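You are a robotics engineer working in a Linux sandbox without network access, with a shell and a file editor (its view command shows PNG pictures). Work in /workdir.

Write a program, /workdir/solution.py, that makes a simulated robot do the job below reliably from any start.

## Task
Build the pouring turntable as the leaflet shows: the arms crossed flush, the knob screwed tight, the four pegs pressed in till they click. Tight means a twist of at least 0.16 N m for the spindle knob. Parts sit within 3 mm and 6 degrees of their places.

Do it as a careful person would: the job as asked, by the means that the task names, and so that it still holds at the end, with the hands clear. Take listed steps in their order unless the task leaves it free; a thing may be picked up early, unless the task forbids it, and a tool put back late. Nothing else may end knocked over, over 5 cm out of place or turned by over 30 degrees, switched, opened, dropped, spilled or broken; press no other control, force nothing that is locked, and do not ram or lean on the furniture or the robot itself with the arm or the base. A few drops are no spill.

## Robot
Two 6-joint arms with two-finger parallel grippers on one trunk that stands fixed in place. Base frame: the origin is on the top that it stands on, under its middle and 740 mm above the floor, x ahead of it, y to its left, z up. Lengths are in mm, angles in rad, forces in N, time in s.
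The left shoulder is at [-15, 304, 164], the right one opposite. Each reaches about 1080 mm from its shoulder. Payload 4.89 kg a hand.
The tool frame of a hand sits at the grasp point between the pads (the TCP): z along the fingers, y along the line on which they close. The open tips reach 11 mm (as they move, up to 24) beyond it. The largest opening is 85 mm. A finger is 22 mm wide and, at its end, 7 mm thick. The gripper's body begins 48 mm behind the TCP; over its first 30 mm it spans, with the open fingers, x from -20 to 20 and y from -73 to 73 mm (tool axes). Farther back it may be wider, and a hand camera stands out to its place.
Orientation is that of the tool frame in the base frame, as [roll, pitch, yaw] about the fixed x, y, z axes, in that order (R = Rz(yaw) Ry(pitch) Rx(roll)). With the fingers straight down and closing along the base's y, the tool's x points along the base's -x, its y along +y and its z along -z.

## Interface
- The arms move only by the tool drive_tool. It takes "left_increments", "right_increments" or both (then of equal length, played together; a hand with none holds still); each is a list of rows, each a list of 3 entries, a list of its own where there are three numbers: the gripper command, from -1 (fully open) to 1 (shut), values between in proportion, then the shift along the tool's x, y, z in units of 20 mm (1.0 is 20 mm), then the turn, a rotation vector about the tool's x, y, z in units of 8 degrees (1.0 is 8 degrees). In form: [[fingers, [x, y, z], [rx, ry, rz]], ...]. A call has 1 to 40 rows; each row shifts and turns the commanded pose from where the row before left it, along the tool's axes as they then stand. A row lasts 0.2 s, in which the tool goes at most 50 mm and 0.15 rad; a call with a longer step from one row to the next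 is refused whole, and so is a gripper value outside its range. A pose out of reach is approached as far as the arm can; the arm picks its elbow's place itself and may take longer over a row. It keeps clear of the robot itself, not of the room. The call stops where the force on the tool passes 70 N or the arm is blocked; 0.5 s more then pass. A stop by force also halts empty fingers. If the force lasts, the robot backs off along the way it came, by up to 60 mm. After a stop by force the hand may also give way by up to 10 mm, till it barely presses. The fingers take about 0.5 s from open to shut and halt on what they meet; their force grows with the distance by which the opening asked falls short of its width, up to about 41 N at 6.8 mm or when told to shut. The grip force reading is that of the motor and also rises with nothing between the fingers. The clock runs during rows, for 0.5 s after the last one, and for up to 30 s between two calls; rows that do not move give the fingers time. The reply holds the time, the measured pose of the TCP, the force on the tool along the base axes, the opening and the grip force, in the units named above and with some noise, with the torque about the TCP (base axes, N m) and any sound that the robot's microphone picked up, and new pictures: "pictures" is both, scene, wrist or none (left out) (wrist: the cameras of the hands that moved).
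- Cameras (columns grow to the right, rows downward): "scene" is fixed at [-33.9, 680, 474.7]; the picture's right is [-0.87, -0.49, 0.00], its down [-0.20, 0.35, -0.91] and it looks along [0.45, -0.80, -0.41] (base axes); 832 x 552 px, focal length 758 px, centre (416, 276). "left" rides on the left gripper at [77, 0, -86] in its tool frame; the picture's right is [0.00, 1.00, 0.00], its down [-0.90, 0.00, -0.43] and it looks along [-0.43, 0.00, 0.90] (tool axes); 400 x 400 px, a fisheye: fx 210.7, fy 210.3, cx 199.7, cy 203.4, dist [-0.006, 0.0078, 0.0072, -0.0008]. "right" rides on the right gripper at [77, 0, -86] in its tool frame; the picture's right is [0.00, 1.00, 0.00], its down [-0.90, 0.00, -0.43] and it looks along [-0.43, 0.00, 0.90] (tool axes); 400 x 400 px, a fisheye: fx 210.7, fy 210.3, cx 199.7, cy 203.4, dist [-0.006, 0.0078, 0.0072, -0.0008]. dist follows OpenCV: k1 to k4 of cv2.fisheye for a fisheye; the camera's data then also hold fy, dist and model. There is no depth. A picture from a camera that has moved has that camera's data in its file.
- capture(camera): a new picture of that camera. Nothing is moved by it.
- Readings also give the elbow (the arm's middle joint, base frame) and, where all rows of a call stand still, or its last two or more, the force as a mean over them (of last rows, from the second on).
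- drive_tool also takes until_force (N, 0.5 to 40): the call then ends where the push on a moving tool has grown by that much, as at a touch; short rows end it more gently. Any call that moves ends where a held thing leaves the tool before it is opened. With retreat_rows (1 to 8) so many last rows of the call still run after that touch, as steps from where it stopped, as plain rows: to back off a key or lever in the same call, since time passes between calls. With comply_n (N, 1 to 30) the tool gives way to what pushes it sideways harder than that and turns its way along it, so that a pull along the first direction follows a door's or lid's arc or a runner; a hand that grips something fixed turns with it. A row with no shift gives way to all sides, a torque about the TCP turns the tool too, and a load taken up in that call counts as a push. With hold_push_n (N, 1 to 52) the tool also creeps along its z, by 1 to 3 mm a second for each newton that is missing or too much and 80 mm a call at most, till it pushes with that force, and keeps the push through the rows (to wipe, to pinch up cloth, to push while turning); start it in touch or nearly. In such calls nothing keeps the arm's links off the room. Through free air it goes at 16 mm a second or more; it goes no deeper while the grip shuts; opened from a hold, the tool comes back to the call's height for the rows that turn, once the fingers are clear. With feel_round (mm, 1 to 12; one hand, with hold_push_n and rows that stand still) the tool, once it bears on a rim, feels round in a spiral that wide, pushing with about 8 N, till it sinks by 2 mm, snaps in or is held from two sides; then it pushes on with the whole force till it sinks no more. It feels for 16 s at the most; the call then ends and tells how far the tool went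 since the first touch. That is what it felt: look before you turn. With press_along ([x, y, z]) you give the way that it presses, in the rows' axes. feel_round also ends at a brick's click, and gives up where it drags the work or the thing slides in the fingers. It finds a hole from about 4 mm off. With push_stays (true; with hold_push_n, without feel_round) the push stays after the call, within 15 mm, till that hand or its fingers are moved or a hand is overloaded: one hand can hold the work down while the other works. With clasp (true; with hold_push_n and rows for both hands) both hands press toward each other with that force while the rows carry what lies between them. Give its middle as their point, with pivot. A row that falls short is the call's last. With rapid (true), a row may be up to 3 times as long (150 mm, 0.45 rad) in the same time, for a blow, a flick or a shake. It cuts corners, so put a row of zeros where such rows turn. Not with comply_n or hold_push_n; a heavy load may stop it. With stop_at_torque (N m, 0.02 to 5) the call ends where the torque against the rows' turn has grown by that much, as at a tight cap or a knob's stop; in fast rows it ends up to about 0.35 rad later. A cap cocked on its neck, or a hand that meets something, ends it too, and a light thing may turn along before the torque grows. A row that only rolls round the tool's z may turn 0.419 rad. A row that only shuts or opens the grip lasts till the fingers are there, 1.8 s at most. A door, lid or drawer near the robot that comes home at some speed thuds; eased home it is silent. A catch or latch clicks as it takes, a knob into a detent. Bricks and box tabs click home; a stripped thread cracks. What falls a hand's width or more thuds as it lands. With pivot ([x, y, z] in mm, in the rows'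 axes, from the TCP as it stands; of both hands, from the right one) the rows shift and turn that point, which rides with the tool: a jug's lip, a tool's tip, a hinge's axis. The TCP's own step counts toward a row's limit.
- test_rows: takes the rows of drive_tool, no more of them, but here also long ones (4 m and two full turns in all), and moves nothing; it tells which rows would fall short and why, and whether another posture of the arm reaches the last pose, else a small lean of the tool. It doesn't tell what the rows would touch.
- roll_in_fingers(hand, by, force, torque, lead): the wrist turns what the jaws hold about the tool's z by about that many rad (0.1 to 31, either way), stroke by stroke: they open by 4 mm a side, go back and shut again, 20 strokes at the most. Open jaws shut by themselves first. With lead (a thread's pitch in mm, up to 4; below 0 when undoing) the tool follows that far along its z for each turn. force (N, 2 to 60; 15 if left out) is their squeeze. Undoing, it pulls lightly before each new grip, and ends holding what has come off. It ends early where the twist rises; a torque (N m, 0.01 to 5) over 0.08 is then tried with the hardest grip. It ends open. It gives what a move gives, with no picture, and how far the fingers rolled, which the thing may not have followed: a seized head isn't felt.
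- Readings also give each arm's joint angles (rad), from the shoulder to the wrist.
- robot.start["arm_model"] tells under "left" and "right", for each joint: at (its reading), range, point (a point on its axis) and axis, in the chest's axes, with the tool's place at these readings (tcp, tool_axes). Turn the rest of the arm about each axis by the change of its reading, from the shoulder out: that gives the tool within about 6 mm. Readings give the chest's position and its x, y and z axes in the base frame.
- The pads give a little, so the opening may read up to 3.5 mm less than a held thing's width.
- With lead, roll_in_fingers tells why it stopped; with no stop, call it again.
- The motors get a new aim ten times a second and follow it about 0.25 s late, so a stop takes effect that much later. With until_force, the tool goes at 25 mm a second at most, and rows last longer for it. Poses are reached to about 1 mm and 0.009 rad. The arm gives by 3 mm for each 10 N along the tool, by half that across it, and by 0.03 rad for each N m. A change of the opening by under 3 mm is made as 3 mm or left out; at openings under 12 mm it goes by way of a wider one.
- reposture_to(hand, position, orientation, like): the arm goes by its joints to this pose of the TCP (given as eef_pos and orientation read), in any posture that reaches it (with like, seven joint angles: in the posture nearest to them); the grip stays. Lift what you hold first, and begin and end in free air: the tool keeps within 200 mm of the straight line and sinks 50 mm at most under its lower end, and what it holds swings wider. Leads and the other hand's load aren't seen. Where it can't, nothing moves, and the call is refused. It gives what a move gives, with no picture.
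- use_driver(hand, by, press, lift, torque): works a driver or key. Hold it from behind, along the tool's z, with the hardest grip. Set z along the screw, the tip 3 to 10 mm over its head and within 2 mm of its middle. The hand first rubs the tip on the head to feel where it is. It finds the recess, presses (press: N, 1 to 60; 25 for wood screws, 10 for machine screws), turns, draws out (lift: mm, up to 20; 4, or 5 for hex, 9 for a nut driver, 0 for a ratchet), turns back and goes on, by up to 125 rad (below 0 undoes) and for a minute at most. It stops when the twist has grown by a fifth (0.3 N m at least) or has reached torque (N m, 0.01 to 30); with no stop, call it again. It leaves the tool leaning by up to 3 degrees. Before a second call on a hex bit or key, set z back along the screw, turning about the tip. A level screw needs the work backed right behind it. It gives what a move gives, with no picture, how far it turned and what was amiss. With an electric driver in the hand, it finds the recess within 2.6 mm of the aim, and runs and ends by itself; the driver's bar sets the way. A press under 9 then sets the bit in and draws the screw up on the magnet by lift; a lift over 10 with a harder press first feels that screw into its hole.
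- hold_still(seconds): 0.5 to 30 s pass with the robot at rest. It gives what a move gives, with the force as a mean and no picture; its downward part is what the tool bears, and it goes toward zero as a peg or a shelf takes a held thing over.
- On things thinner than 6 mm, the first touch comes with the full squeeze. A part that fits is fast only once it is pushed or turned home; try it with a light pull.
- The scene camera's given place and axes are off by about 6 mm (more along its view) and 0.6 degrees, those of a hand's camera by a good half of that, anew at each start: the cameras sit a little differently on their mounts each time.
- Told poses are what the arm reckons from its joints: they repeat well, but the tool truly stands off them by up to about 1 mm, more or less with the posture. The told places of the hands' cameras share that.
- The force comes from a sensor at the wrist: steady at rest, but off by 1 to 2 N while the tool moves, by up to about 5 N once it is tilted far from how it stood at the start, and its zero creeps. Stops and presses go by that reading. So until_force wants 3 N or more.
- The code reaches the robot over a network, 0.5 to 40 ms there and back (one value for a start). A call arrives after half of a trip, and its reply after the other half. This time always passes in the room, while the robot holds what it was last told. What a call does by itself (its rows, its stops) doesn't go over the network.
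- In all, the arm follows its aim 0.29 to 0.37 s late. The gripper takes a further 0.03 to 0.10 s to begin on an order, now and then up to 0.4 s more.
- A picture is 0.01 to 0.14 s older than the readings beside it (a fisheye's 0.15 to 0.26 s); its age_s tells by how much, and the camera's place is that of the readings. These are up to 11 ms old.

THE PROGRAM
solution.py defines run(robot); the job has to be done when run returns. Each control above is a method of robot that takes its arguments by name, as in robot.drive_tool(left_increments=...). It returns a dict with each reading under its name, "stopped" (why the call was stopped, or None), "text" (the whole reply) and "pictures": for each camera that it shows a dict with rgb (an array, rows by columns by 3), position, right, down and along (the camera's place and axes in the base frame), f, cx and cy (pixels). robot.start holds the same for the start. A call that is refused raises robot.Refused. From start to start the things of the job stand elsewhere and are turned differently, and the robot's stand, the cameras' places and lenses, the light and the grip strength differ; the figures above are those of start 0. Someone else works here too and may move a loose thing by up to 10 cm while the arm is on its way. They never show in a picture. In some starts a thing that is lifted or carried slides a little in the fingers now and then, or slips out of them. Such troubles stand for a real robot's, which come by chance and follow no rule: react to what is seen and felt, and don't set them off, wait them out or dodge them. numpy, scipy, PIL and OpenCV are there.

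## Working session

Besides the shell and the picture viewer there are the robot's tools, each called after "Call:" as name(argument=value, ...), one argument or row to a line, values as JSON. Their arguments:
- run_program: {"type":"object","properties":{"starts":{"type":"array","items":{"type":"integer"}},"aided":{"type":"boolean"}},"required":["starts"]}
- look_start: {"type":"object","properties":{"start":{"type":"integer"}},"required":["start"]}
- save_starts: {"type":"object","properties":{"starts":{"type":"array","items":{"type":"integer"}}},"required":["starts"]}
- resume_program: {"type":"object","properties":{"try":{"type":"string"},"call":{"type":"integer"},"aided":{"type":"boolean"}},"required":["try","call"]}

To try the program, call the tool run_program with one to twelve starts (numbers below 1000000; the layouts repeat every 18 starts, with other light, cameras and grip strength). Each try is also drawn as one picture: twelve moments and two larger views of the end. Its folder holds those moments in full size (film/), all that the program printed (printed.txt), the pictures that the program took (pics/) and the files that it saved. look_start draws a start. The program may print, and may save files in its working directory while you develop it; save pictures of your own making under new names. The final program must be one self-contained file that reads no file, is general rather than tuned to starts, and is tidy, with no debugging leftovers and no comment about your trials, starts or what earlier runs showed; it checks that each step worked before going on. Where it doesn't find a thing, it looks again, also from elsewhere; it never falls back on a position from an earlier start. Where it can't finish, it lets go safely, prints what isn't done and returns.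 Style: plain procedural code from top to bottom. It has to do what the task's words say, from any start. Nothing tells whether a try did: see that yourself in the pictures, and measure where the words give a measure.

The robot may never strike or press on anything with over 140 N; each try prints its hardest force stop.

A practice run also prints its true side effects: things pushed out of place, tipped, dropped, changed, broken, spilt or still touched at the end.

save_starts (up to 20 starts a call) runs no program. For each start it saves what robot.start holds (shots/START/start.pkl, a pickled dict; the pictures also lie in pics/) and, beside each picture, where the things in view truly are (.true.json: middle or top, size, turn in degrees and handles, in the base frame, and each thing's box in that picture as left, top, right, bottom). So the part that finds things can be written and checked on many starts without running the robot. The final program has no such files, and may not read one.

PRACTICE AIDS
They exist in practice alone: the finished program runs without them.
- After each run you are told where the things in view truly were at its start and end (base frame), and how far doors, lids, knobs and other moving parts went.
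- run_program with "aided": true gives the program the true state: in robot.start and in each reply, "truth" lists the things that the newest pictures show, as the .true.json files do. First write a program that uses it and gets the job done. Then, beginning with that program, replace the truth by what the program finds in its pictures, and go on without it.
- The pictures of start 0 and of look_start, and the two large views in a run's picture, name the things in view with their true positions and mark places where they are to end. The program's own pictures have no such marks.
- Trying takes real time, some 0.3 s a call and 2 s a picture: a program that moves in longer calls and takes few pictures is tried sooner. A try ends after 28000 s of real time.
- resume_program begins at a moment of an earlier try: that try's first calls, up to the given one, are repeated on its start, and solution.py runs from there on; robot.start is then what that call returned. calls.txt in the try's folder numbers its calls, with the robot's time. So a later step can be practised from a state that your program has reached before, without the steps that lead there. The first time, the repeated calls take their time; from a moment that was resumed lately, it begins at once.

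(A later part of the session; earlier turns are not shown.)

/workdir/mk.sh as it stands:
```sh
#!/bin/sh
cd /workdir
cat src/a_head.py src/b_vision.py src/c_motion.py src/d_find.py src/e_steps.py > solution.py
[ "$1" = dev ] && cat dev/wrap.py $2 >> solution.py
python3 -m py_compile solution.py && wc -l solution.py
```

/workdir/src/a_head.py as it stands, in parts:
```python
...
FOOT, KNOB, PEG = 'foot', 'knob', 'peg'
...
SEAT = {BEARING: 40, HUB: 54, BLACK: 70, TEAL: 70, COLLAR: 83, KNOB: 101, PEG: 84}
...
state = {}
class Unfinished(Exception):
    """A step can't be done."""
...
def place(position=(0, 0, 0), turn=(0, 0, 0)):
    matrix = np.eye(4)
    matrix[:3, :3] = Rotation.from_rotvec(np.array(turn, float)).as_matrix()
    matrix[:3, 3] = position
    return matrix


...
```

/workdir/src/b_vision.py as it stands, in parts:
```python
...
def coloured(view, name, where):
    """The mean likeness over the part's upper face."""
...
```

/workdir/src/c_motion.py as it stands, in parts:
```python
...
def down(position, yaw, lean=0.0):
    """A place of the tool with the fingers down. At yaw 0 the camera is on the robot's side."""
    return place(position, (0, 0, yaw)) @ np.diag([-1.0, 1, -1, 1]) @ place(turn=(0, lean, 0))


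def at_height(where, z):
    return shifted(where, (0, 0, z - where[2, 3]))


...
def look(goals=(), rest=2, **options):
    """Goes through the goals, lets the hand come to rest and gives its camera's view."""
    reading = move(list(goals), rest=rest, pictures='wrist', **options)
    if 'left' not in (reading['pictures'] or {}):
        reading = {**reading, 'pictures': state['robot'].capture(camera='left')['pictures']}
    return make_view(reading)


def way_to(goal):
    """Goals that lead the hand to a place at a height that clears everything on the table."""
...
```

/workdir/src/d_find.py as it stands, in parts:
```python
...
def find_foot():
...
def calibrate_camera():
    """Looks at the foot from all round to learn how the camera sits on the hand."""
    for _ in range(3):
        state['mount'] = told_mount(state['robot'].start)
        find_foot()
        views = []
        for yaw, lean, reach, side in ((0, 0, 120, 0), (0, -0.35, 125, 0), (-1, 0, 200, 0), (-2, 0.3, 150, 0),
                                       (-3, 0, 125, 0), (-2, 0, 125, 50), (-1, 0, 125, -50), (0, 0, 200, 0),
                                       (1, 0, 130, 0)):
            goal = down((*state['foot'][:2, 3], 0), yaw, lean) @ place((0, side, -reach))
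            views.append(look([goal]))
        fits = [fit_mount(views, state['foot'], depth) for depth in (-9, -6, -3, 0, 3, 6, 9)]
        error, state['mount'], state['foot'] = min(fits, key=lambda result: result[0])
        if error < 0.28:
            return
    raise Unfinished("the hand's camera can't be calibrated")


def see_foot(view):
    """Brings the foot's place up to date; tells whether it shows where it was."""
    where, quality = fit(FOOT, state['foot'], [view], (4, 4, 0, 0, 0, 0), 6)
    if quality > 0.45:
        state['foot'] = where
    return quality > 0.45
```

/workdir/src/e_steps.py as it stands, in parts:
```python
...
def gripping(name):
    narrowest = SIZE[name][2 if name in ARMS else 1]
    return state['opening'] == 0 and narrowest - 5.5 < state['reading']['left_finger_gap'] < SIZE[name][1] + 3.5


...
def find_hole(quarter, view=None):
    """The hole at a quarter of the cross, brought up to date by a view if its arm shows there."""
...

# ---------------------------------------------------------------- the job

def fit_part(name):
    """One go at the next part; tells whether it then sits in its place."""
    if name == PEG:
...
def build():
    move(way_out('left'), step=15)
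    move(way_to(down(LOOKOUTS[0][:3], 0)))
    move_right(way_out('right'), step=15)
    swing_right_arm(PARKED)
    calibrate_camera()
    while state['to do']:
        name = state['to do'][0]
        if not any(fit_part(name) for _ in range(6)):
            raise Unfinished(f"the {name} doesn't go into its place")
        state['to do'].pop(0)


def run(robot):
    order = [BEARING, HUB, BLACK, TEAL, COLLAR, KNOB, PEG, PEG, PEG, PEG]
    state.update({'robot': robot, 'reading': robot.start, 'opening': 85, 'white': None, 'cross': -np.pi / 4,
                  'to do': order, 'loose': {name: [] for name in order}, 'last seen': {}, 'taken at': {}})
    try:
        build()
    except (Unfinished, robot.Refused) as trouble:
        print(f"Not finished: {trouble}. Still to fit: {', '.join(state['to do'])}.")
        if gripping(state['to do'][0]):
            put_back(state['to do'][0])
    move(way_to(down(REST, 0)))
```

View /workdir/dev/o.png

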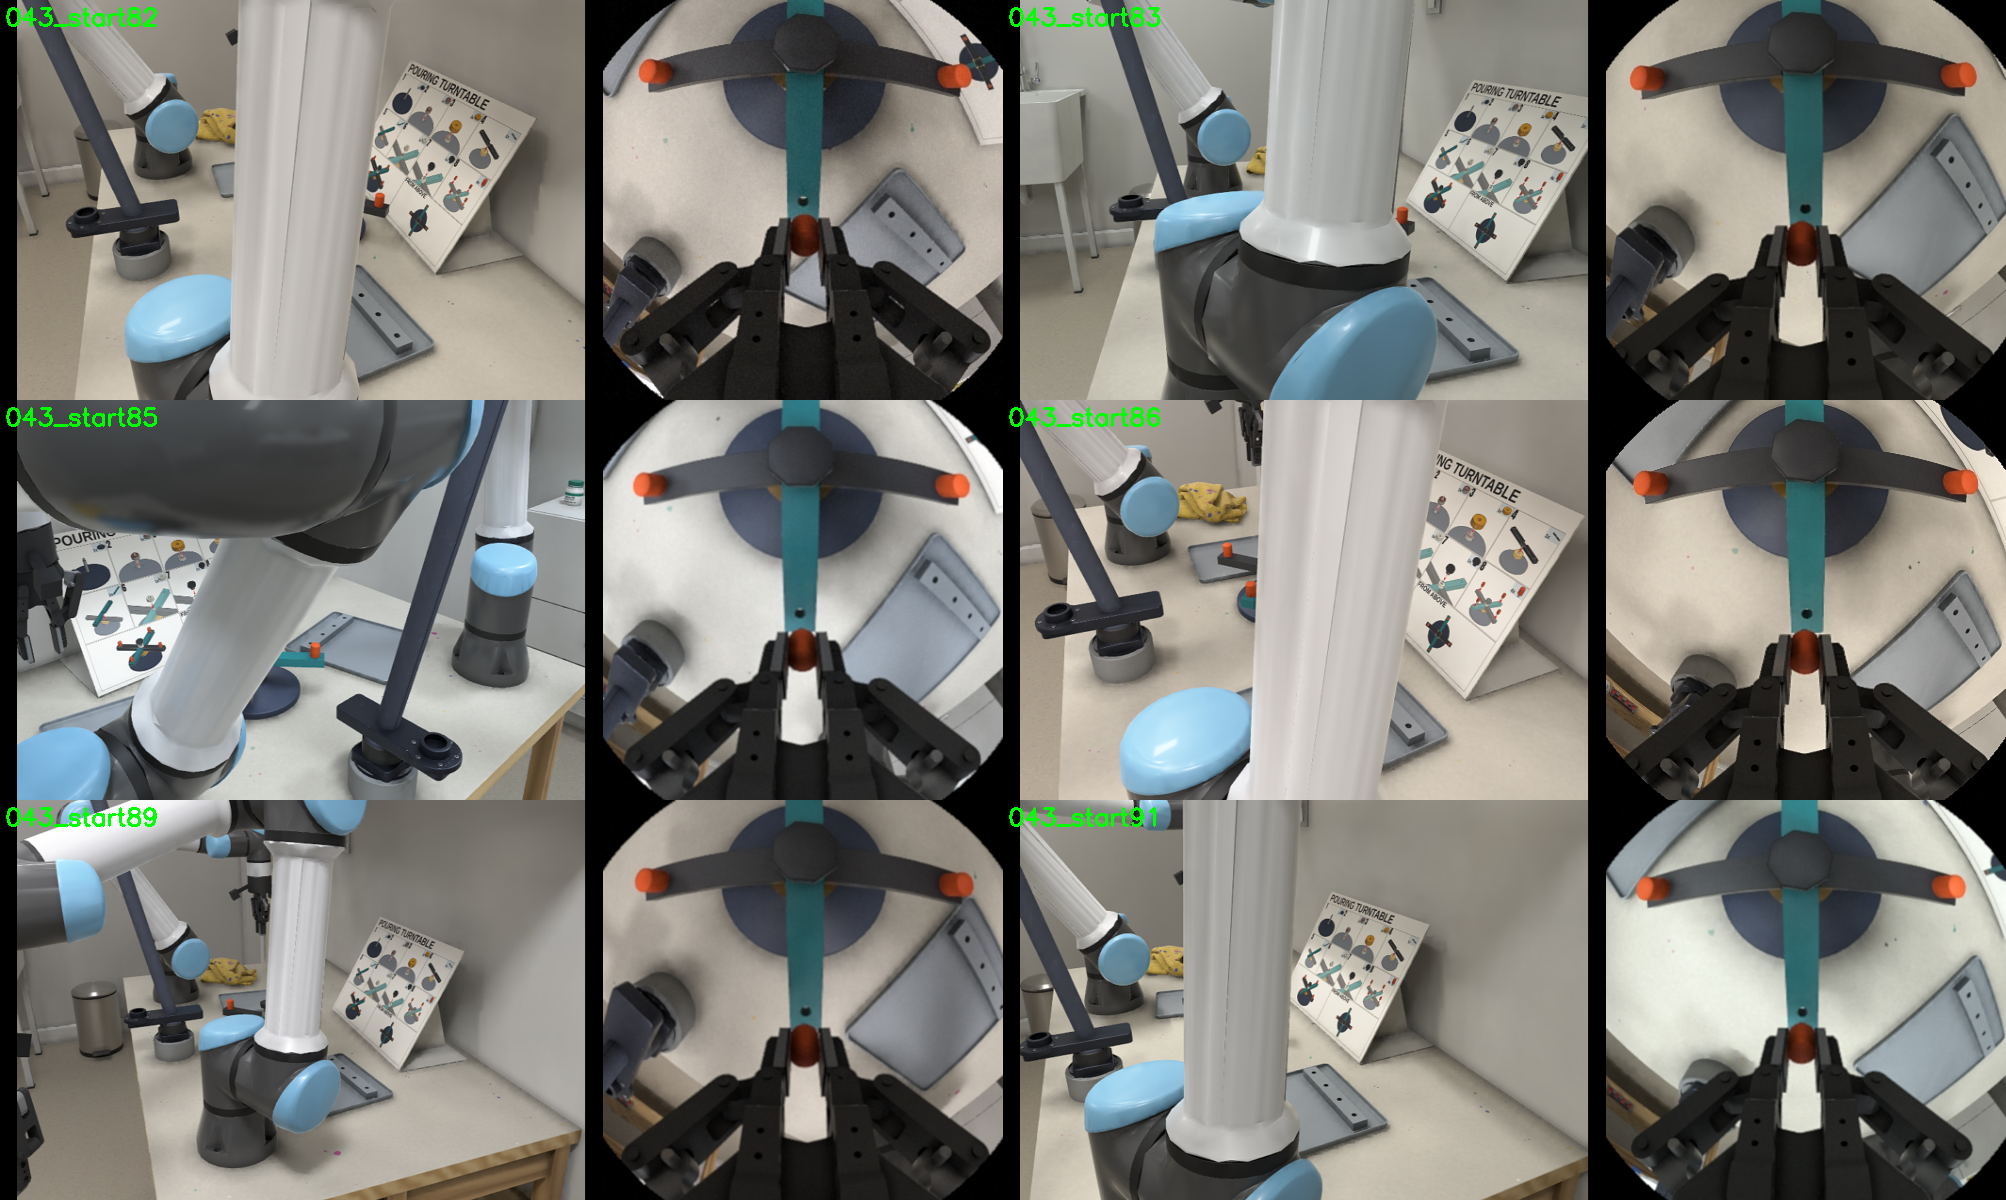

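```bash
cd /workdir && python3 - <<'E'
s=open('src/e_steps.py').read()
s=s.replace('''

# ---------------------------------------------------------------- the job
''','''

def check_pegs():
    """Looks from above whether all four pegs stand in their holes."""
    for yaw in (-np.pi / 2, 0, -np.pi / 2):
        view = look(way_to(down((*state['foot'][:2, 3], 220), yaw) @ place((-35, 0, 0))), opening=85)
        if not see_foot(view):
            find_foot()
        elif all(coloured(view, PEG, at_height(find_hole(quarter, view), SEAT[PEG])) > 0.5 for quarter in range(4)):
            return
    raise Unfinished('not all of the pegs show in their holes')


# ---------------------------------------------------------------- the job
''')
s=s.replace("""        state['to do'].pop(0)
""","""        state['to do'].pop(0)
    check_pegs()
""")
s=s.replace("""        print(f"Not finished: {trouble}. Still to fit: {', '.join(state['to do'])}.")
        if gripping(state['to do'][0]):
""","""        print(f'Not finished: {trouble}.')
        if state['to do']:
            print(f"Still to fit: {', '.join(state['to do'])}.")
        if state['to do'] and gripping(state['to do'][0]):
""")
open('src/e_steps.py','w').write(s)
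E
tail -32 src/e_steps.py; ./mk.sh dev
python3 - <<'E'
import cv2,glob,numpy as np
out=[]
for r in ('043_start80','043_start86'):
    fs=sorted(glob.glob(f'/workdir/runs/{r}/pics/*_left.png'))
    ims=[cv2.putText(cv2.resize(cv2.imread(f),(160,160)),f.split('/')[-1][:3],(3,14),0,0.5,(0,255,0),1) for f in fs[:36]]
    out+=[np.hstack(ims[i:i+12]) for i in range(0,36,12)]
cv2.imwrite('/workdir/dev/o.png',np.vstack(out))
E
```

```text
    if name == PEG:
        return set_peg(len(state['to do']) - 2)
    return screw_on_knob() if name == KNOB else thread_on(name)


def build():
    move(way_out('left'), step=15)
    move(way_to(down(LOOKOUTS[0][:3], 0)))
    move_right(way_out('right'), step=15)
    swing_right_arm(PARKED)
    calibrate_camera()
    while state['to do']:
        name = state['to do'][0]
        if not any(fit_part(name) for _ in range(6)):
            raise Unfinished(f"the {name} doesn't go into its place")
        state['to do'].pop(0)
    check_pegs()


def run(robot):
    order = [BEARING, HUB, BLACK, TEAL, COLLAR, KNOB, PEG, PEG, PEG, PEG]
    state.update({'robot': robot, 'reading': robot.start, 'opening': 85, 'white': None, 'cross': -np.pi / 4,
                  'to do': order, 'loose': {name: [] for name in order}, 'last seen': {}, 'taken at': {}})
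    try:
        build()
    except (Unfinished, robot.Refused) as trouble:
        print(f'Not finished: {trouble}.')
        if state['to do']:
            print(f"Still to fit: {', '.join(state['to do'])}.")
        if state['to do'] and gripping(state['to do'][0]):
            put_back(state['to do'][0])
    move(way_to(down(REST, 0)))
1217 solution.py
```

View /workdir/dev/o.png

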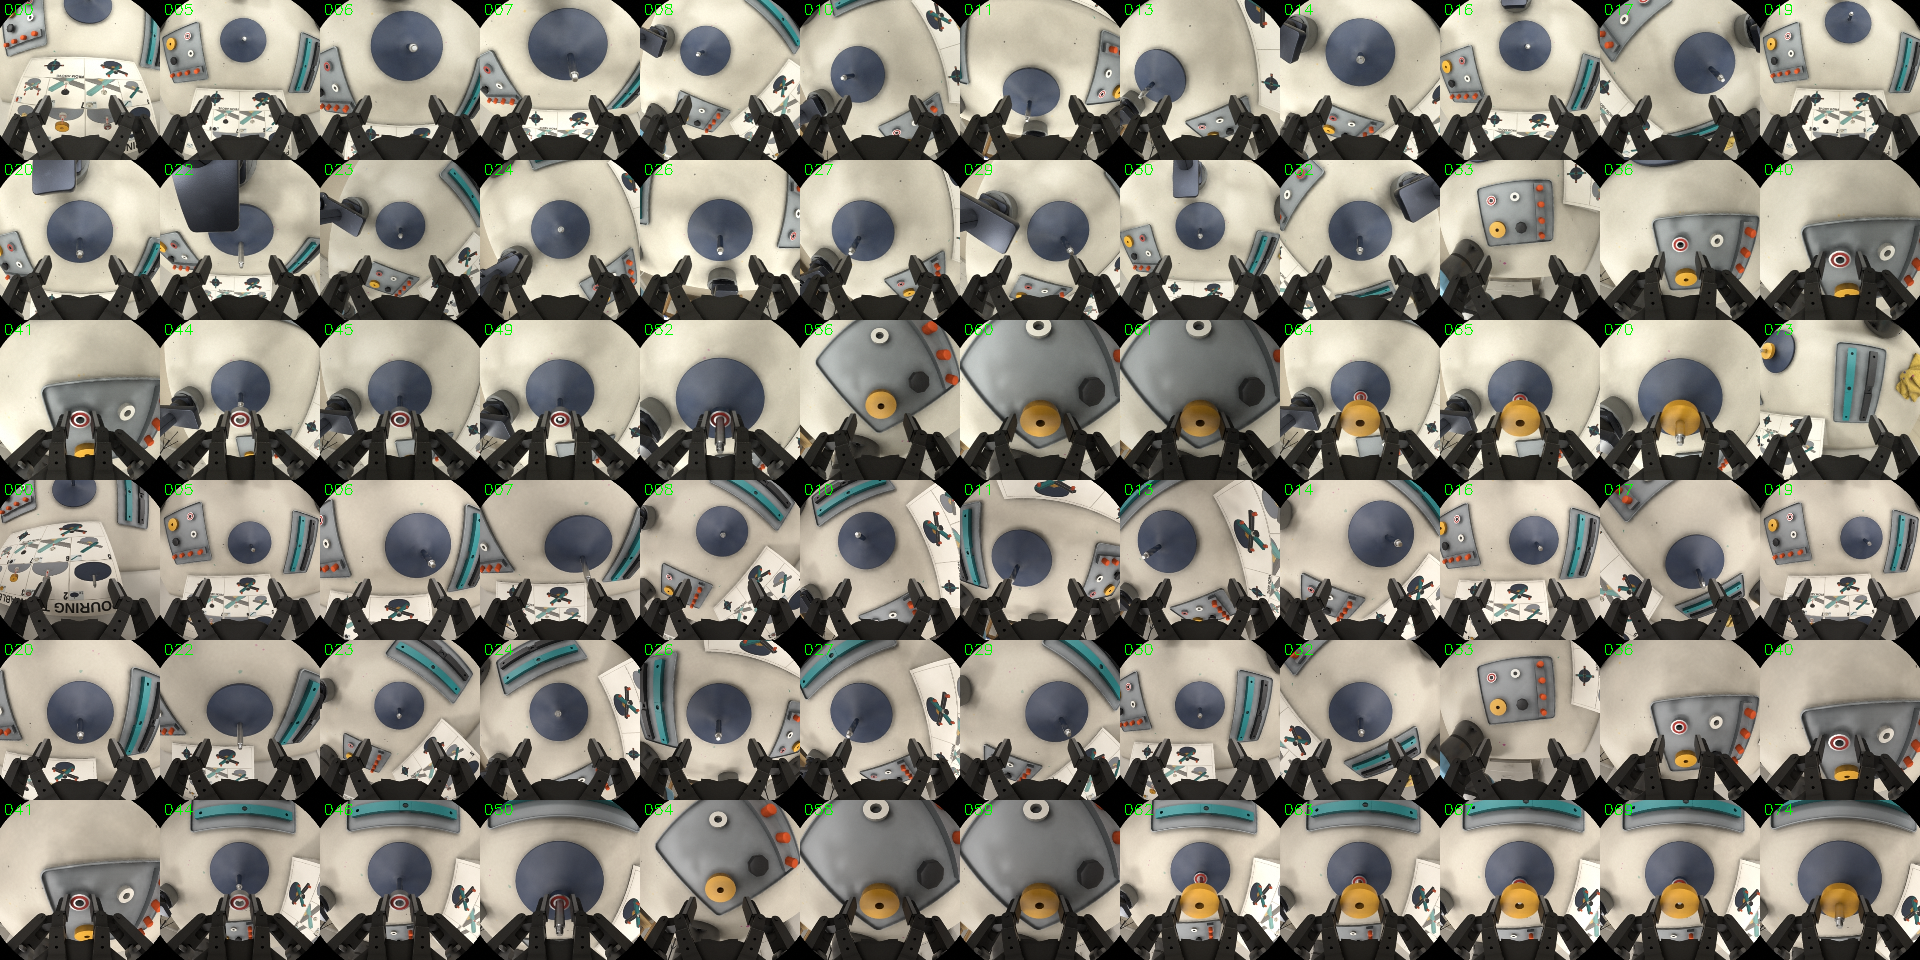

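```bash
cd /workdir && python3 - <<'E'
s=open('src/d_find.py').read()
s=s.replace("((0, 0, 120, 0), (0, -0.35, 125, 0), (-1, 0, 200, 0), (-2, 0.3, 150, 0),","((0, 0, 120, 0), (-1, 0, 200, 0), (-1.6, -0.35, 125, 0), (-2, 0.3, 150, 0),")
open('src/d_find.py','w').write(s)
E
grep -n "reach, side in" -A2 src/d_find.py; ./mk.sh dev; awk 'length>120{print FILENAME": "FNR": "length}' src/*.py
```

```text
118:        for yaw, lean, reach, side in ((0, 0, 120, 0), (-1, 0, 200, 0), (-1.6, -0.35, 125, 0), (-2, 0.3, 150, 0),
119-                                       (-3, 0, 125, 0), (-2, 0, 125, 50), (-1, 0, 125, -50), (0, 0, 200, 0),
120-                                       (1, 0, 130, 0)):
1217 solution.py
```

Call:
run_program(
  starts=[88,1015,1034,58,1003],
  aided=true,
)

```text
start 88: the program ran to its end; ended at 157 s after 41 calls; force stops 0; side effects: none; picture: runs/046_start88/film.png
truly, at the start (base frame, mm): spindle foot middle [340.0, 30.0, 49.0], turned -37.0 degrees; ball bearing middle [234.0, -230.0, 10.0], turned 97.0 degrees; hub disc middle [251.0, -329.0, 12.0], turned 97.0 degrees; nylon collar middle [309.0, -221.0, 9.0], turned 97.0 degrees; black arm middle [325.0, 343.0, 12.0], turned -178.0 degrees; teal arm middle [328.0, 273.0, 12.0], turned -178.0 degrees; spindle knob middle [330.0, -319.0, 17.0], turned 97.0 degrees; canvas peg middle [381.0, -192.0, 24.0], turned 97.0 degrees; canvas peg middle [387.0, -242.0, 24.0], turned 97.0 degrees; canvas peg middle [393.0, -292.0, 24.0], turned 97.0 degrees; canvas peg middle [399.0, -341.0, 24.0], turned 97.0 degrees; turntable leaflet middle [593.0, 22.0, 133.0], turned -90.0 degrees; turntable parts tray middle [315.0, -276.0, 9.0], turned -83.0 degrees; turntable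 arms tray middle [327.0, 308.0, 6.0], turned -88.0 degrees
truly, at the end (base frame, mm): spindle foot middle [340.0, 30.0, 49.0], turned -37.0 degrees; ball bearing middle [340.0, 30.0, 40.0], turned 97.0 degrees; hub disc middle [236.0, -233.0, 12.0], turned 93.0 degrees; nylon collar middle [309.0, -221.0, 9.0], turned 97.0 degrees; black arm middle [325.0, 343.0, 12.0], turned -178.0 degrees; teal arm middle [328.0, 273.0, 12.0], turned -178.0 degrees; spindle knob middle [330.0, -319.0, 17.0], turned 97.0 degrees; canvas peg middle [381.0, -192.0, 24.0], turned 97.0 degrees; canvas peg middle [387.0, -242.0, 24.0], turned 97.0 degrees; canvas peg middle [393.0, -292.0, 24.0], turned 97.0 degrees; canvas peg middle [399.0, -341.0, 24.0], turned 97.0 degrees; turntable arms tray middle [327.0, 308.0, 6.0], turned -88.0 degrees; yellow t-shirt middle [265.0, 605.0, 22.0], its own corners (two of the hem, then the upper outer ends) [[315.0, 629.0, 3.0], [261.0, 599.0, 2.0], [232.0, 667.0, 1.0], [309.0, 490.0, 1.0]], the middle of its top edge [219.0, 570.0, 2.0], 22% lying open; turntable leaflet middle [593.0, 22.0, 133.0], turned -90.0 degrees
Not finished: the hub disc can't be found.
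Still to fit: hub disc, black arm, teal arm, nylon collar, knob, peg, peg, peg, peg.
left ['hub disc', 'black arm', 'teal arm', 'nylon collar', 'knob', 'peg', 'peg', 'peg', 'peg'] clock 156.7 calls 41 pics 28

start 1015: the program ran to its end; ended at 657 s after 254 calls; force stops 0; side effects: none; picture: runs/046_start1015/film.png
truly, at the start (base frame, mm): spindle foot middle [242.0, 58.0, 49.0], turned -122.0 degrees; ball bearing middle [228.0, -211.0, 10.0], turned 91.0 degrees; hub disc middle [235.0, -311.0, 12.0], turned 91.0 degrees; nylon collar middle [303.0, -210.0, 9.0], turned 91.0 degrees; black arm middle [318.0, 328.0, 12.0], turned -176.0 degrees; teal arm middle [323.0, 258.0, 12.0], turned -176.0 degrees; spindle knob middle [315.0, -310.0, 17.0], turned 91.0 degrees; canvas peg middle [378.0, -188.0, 24.0], turned 91.0 degrees; canvas peg middle [379.0, -238.0, 24.0], turned 91.0 degrees; canvas peg middle [380.0, -288.0, 24.0], turned 91.0 degrees; canvas peg middle [381.0, -338.0, 24.0], turned 91.0 degrees; turntable leaflet middle [594.0, 22.0, 133.0], turned -90.0 degrees; turntable parts tray middle [304.0, -265.0, 9.0], turned -89.0 degrees; turntable arms tray middle [321.0, 293.0, 6.0], turned -86.0 degrees; clock parts tray middle [517.0, -235.0, 648.0], turned -90.0 degrees
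truly, at the end (base frame, mm): spindle foot middle [242.0, 59.0, 49.0], turned -121.0 degrees; hub disc middle [242.0, 59.0, 54.0], turned 119.0 degrees; black arm middle [242.0, 59.0, 70.0], turned 136.0 degrees; teal arm middle [242.0, 59.0, 70.0], turned -134.0 degrees; spindle knob middle [242.0, 59.0, 101.0], turned 145.0 degrees; canvas peg middle [322.0, -19.0, 84.0], turned 138.0 degrees; canvas peg middle [320.0, 139.0, 84.0], turned -133.0 degrees; canvas peg middle [161.0, 137.0, 85.0], turned -68.0 degrees; canvas peg middle [163.0, -22.0, 85.0], turned 56.0 degrees; turntable arms tray middle [321.0, 293.0, 6.0], turned -86.0 degrees; yellow t-shirt middle [265.0, 605.0, 22.0], its own corners (two of the hem, then the upper outer ends) [[315.0, 629.0, 3.0], [261.0, 599.0, 2.0], [232.0, 667.0, 1.0], [309.0, 490.0, 1.0]], the middle of its top edge [219.0, 570.0, 2.0], 22% lying open; turntable leaflet middle [594.0, 22.0, 133.0], turned -90.0 degrees
left [] clock 657.1 calls 254 pics 78

start 1034: the program ran to its end; ended at 535 s after 211 calls; force stops 0; side effects: none; picture: runs/046_start1034/film.png
truly, at the start (base frame, mm): spindle foot middle [239.0, 12.0, 49.0], turned 144.0 degrees; ball bearing middle [200.0, -208.0, 10.0], turned 95.0 degrees; hub disc middle [214.0, -307.0, 12.0], turned 95.0 degrees; nylon collar middle [274.0, -201.0, 9.0], turned 95.0 degrees; black arm middle [327.0, 368.0, 12.0], turned 177.0 degrees; teal arm middle [323.0, 298.0, 12.0], turned 177.0 degrees; spindle knob middle [294.0, -300.0, 17.0], turned 95.0 degrees; canvas peg middle [347.0, -174.0, 24.0], turned 95.0 degrees; canvas peg middle [352.0, -224.0, 24.0], turned 95.0 degrees; canvas peg middle [357.0, -274.0, 24.0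], turned 95.0 degrees; canvas peg middle [361.0, -324.0, 24.0], turned 95.0 degrees; turntable leaflet middle [542.0, -7.0, 133.0], turned -92.0 degrees; turntable parts tray middle [280.0, -256.0, 9.0], turned -85.0 degrees
truly, at the end (base frame, mm): spindle foot middle [238.0, 13.0, 49.0], turned 144.0 degrees; ball bearing middle [238.0, 13.0, 40.0], turned 101.0 degrees; hub disc middle [239.0, 13.0, 54.0], turned 125.0 degrees; nylon collar middle [238.0, 13.0, 83.0], turned 104.0 degrees; black arm middle [239.0, 13.0, 70.0], turned 136.0 degrees; teal arm middle [239.0, 13.0, 70.0], turned -134.0 degrees; spindle knob middle [238.0, 13.0, 101.0], turned 148.0 degrees; canvas peg middle [320.0, -65.0, 84.0], turned 142.0 degrees; canvas peg middle [316.0, 94.0, 85.0], turned -128.0 degrees; canvas peg middle [157.0, 90.0, 84.0], turned -61.0 degrees; canvas peg middle [161.0, -69.0, 84.0], turned 52.0 degrees; turntable arms tray middle [325.0, 333.0, 6.0], turned -93.0 degrees; yellow t-shirt middle [265.0, 605.0, 22.0], its own corners (two of the hem, then the upper outer ends) [[316.0, 628.0, 3.0], [261.0, 599.0, 2.0], [233.0, 667.0, 1.0], [309.0, 490.0, 1.0]], the middle of its top edge [220.0, 570.0, 2.0], 22% lying open; turntable leaflet middle [542.0, -7.0, 133.0], turned -92.0 degrees
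left [] clock 535.0 calls 211 pics 64

start 58: the program ran to its end; ended at 682 s after 278 calls; force stops 0; side effects: none; picture: runs/046_start58/film.png
truly, at the start (base frame, mm): spindle foot middle [230.0, 65.0, 49.0], turned -74.0 degrees; ball bearing middle [211.0, -194.0, 10.0], turned 94.0 degrees; hub disc middle [224.0, -293.0, 12.0], turned 94.0 degrees; nylon collar middle [286.0, -188.0, 9.0], turned 94.0 degrees; black arm middle [313.0, 349.0, 12.0], turned -168.0 degrees; teal arm middle [328.0, 280.0, 12.0], turned -168.0 degrees; spindle knob middle [304.0, -287.0, 17.0], turned 94.0 degrees; canvas peg middle [359.0, -162.0, 24.0], turned 94.0 degrees; canvas peg middle [363.0, -212.0, 24.0], turned 94.0 degrees; canvas peg middle [367.0, -262.0, 24.0], turned 94.0 degrees; canvas peg middle [371.0, -312.0, 24.0], turned 94.0 degrees; turntable leaflet middle [560.0, -45.0, 133.0], turned -87.0 degrees; turntable parts tray middle [290.0, -243.0, 9.0], turned -86.0 degrees; turntable arms tray middle [320.0, 315.0, 6.0], turned -78.0 degrees
truly, at the end (base frame, mm): spindle foot middle [229.0, 66.0, 49.0], turned -74.0 degrees; hub disc middle [230.0, 66.0, 54.0], turned 117.0 degrees; black arm middle [230.0, 66.0, 70.0], turned 136.0 degrees; teal arm middle [229.0, 66.0, 70.0], turned -134.0 degrees; spindle knob middle [229.0, 66.0, 101.0], turned 148.0 degrees; canvas peg middle [308.0, 147.0, 84.0], turned -130.0 degrees; canvas peg middle [149.0, 144.0, 85.0], turned -64.0 degrees; canvas peg middle [310.0, -12.0, 84.0], turned 141.0 degrees; canvas peg middle [151.0, -15.0, 84.0], turned 52.0 degrees; turntable arms tray middle [321.0, 316.0, 6.0], turned -78.0 degrees; yellow t-shirt middle [265.0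, 605.0, 22.0], its own corners (two of the hem, then the upper outer ends) [[316.0, 628.0, 3.0], [261.0, 599.0, 2.0], [233.0, 667.0, 1.0], [309.0, 490.0, 1.0]], the middle of its top edge [220.0, 570.0, 2.0], 22% lying open
left [] clock 682.0 calls 278 pics 90

start 1003: the program ran to its end; ended at 580 s after 236 calls; force stops 0; side effects: none; picture: runs/046_start1003/film.png
truly, at the start (base frame, mm): spindle foot middle [316.0, -13.0, 49.0], turned -147.0 degrees; ball bearing middle [218.0, -252.0, 10.0], turned 103.0 degrees; hub disc middle [246.0, -348.0, 12.0], turned 103.0 degrees; nylon collar middle [291.0, -235.0, 9.0], turned 103.0 degrees; black arm middle [324.0, 306.0, 12.0], turned 170.0 degrees; teal arm middle [311.0, 237.0, 12.0], turned 170.0 degrees; spindle knob middle [324.0, -330.0, 17.0], turned 103.0 degrees; canvas peg middle [359.0, -198.0, 24.0], turned 103.0 degrees; canvas peg middle [370.0, -247.0, 24.0], turned 103.0 degrees; canvas peg middle [382.0, -295.0, 24.0], turned 103.0 degrees; canvas peg middle [394.0, -344.0, 24.0], turned 103.0 degrees; turntable leaflet middle [598.0, 8.0, 133.0], turned -89.0 degrees; turntable parts tray middle [303.0, -288.0, 9.0], turned -77.0 degrees; turntable arms tray middle [317.0, 271.0, 6.0], turned -100.0 degrees
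truly, at the end (base frame, mm): spindle foot middle [315.0, -12.0, 49.0], turned -147.0 degrees; ball bearing middle [316.0, -12.0, 40.0], turned 110.0 degrees; hub disc middle [316.0, -12.0, 54.0], turned 115.0 degrees; nylon collar middle [315.0, -12.0, 83.0], turned 114.0 degrees; black arm middle [316.0, -12.0, 70.0], turned 135.0 degrees; teal arm middle [315.0, -12.0, 70.0], turned -135.0 degrees; spindle knob middle [315.0, -12.0, 101.0], turned 158.0 degrees; canvas peg middle [236.0, -92.0, 84.0], turned 58.0 degrees; canvas peg middle [236.0, 68.0, 85.0], turned -57.0 degrees; canvas peg middle [394.0, 68.0, 85.0], turned -121.0 degrees; canvas peg middle [395.0, -91.0, 84.0], turned 149.0 degrees; turntable arms tray middle [317.0, 271.0, 6.0], turned -100.0 degrees; turntable leaflet middle [598.0, 8.0, 133.0], turned -89.0 degrees
left [] clock 580.3 calls 236 pics 68
```

```bash
cd /workdir; ls; ls runs | tail -20; cat runs/046_start88/printed.txt; cat dev/x5.py; cat dev/t0.py; wc -l src/*
```

```text
__pycache__
dev
mk.sh
pics
runs
shots
solution.py
src
start0
040_start58
041_start58
042_start58
043_start80
043_start81
043_start82
043_start83
043_start84
043_start85
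043_start86
043_start87
043_start88
043_start89
043_start90
043_start91
046_start1003
046_start1015
046_start1034
046_start58
046_start88
Not finished: the hub disc can't be found.
Still to fit: hub disc, black arm, teal arm, nylon collar, knob, peg, peg, peg, peg.
left ['hub disc', 'black arm', 'teal arm', 'nylon collar', 'knob', 'peg', 'peg', 'peg', 'peg'] clock 156.7 calls 41 pics 28
exec(open('/workdir/dev/t0.py').read())
fs=sorted(glob.glob('/workdir/runs/043_start88/pics/*left.png'))[1:]
state['white']=None; state['to do']=[BEARING,KNOB]
M=np.array([[0,1,0],[-0.9026,0,-0.4305],[-0.4305,0,0.9026]]).T
state['mount']=place((77,0,-86)); state['mount'][:3,:3]=Rotation.from_matrix(M).as_matrix()
for f in fs:
    v=VF(f,85)
    print(f[-12:],'white',state['white'])
    w=place((340,30,49)); pts=apply(w,circle(0,0.7*83.8,-36.6,20)); pts=pts[in_sight(v,pts)]
    if len(pts):
        rgb=sample(v['rgb'],project(v,pts)); l=np.log(rgb/state['white']); print('  rgb',rgb.mean(0),'red',(l[:,0]-l[:,1]).mean().round(2),'blue',(l[:,2]-l[:,1]).mean().round(2),'light',l.mean().round(2))
    for g in candidates(v,FOOT,view_middle(v,12),200):
        w,q=fit(FOOT,at_height(g,49),[v],(10,10,10,0,0,0)); print('   ',g[:3,3],w[:3,3],round(q,2),round(coloured(v,FOOT,w),2))
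import pickle,sys,time,json,glob
exec(open('/workdir/src/a_head.py').read()+''.join(open(f).read() for f in sorted(glob.glob('/workdir/src/[b-z]_*.py'))))
state.update({'mount':np.zeros(6),'white':None})
np.set_printoptions(suppress=True,precision=2,linewidth=220)
NAMES={'spindle foot':FOOT,'spindle knob':KNOB,'canvas peg':PEG}
def V(l,gap=85): return make_view({'pictures':{'left':l['pic']},'left_eef_pos':l['p'],'left_orientation':l['o'],'left_finger_gap':gap})
def VF(f,gap):
    c=json.load(open(f[:-4]+'.json')); c['rgb']=cv2.imread(f)[:,:,::-1].copy()
    A=Rotation.from_matrix(np.array([c['right'],c['down'],c['along']]).T).as_matrix(); M=np.array([[0,1,0],[-0.9026,0,-0.4305],[-0.4305,0,0.9026]]).T
    R=A@M.T; p=np.array(c['position'])-R@np.array([77,0,-86.])
    return make_view({'pictures':{'left':c},'left_eef_pos':p,'left_orientation':Rotation.from_matrix(R).as_euler('xyz'),'left_finger_gap':gap})
def draw(view,items,sc=3,crop=None,text=''):
    im=cv2.resize(np.asarray(view['lens']['rgb'])[:,:,::-1],None,fx=sc,fy=sc,interpolation=cv2.INTER_CUBIC)
    for n,w in items:
        m=match_edges(view,n,w,1.25); e=edge_errors(view,w,m); px=project(view,apply(w,m[0]))
        for u,ok in zip(px,m[3]&(abs(e)<0.8)): cv2.circle(im,tuple(np.round((u+0.5)*sc-0.5).astype(int).tolist()),1,(0,255,0) if ok else (255,0,255),-1)
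    if crop is not None:
        x,y,h=[int(v) for v in crop]; x=min(max(x,h),400-h); y=min(max(y,h),400-h); im=im[(y-h)*sc:(y+h)*sc,(x-h)*sc:(x+h)*sc].copy()
    cv2.putText(im,text,(4,14),0,0.45,(0,255,255)); return im
def sheet(f,ims,cols):
    ims=list(ims)
    while len(ims)%cols: ims.append(ims[0]*0)
    cv2.imwrite(f,np.vstack([np.hstack(ims[i:i+cols]) for i in range(0,len(ims),cols)]))
def load(run):
    C=pickle.load(open(f'/workdir/runs/{run}/calls.pkl','rb')); return {c['call']:c for c in C}
def VC(c):
    state['white']=c['white']; state['to do']=c['todo']; state['mount']=c['mount']
    if np.shape(c['mount'])==(6,): state['mount']=told_mount({**c,'pictures':{'left':c['pic']}})@place(c['mount'][:3],c['mount'][3:])
    p=dict(c['pic']); p['rgb']=cv2.imdecode(c['png'],1)
    return make_view({**c,'pictures':{'left':p}})
def TR(c,name): return [t for t in c.get('truth',[]) if NAMES.get(t['name'],t['name'])==name]
  130 src/a_head.py
  298 src/b_vision.py
  135 src/c_motion.py
  135 src/d_find.py
  449 src/e_steps.py
 1147 total
```

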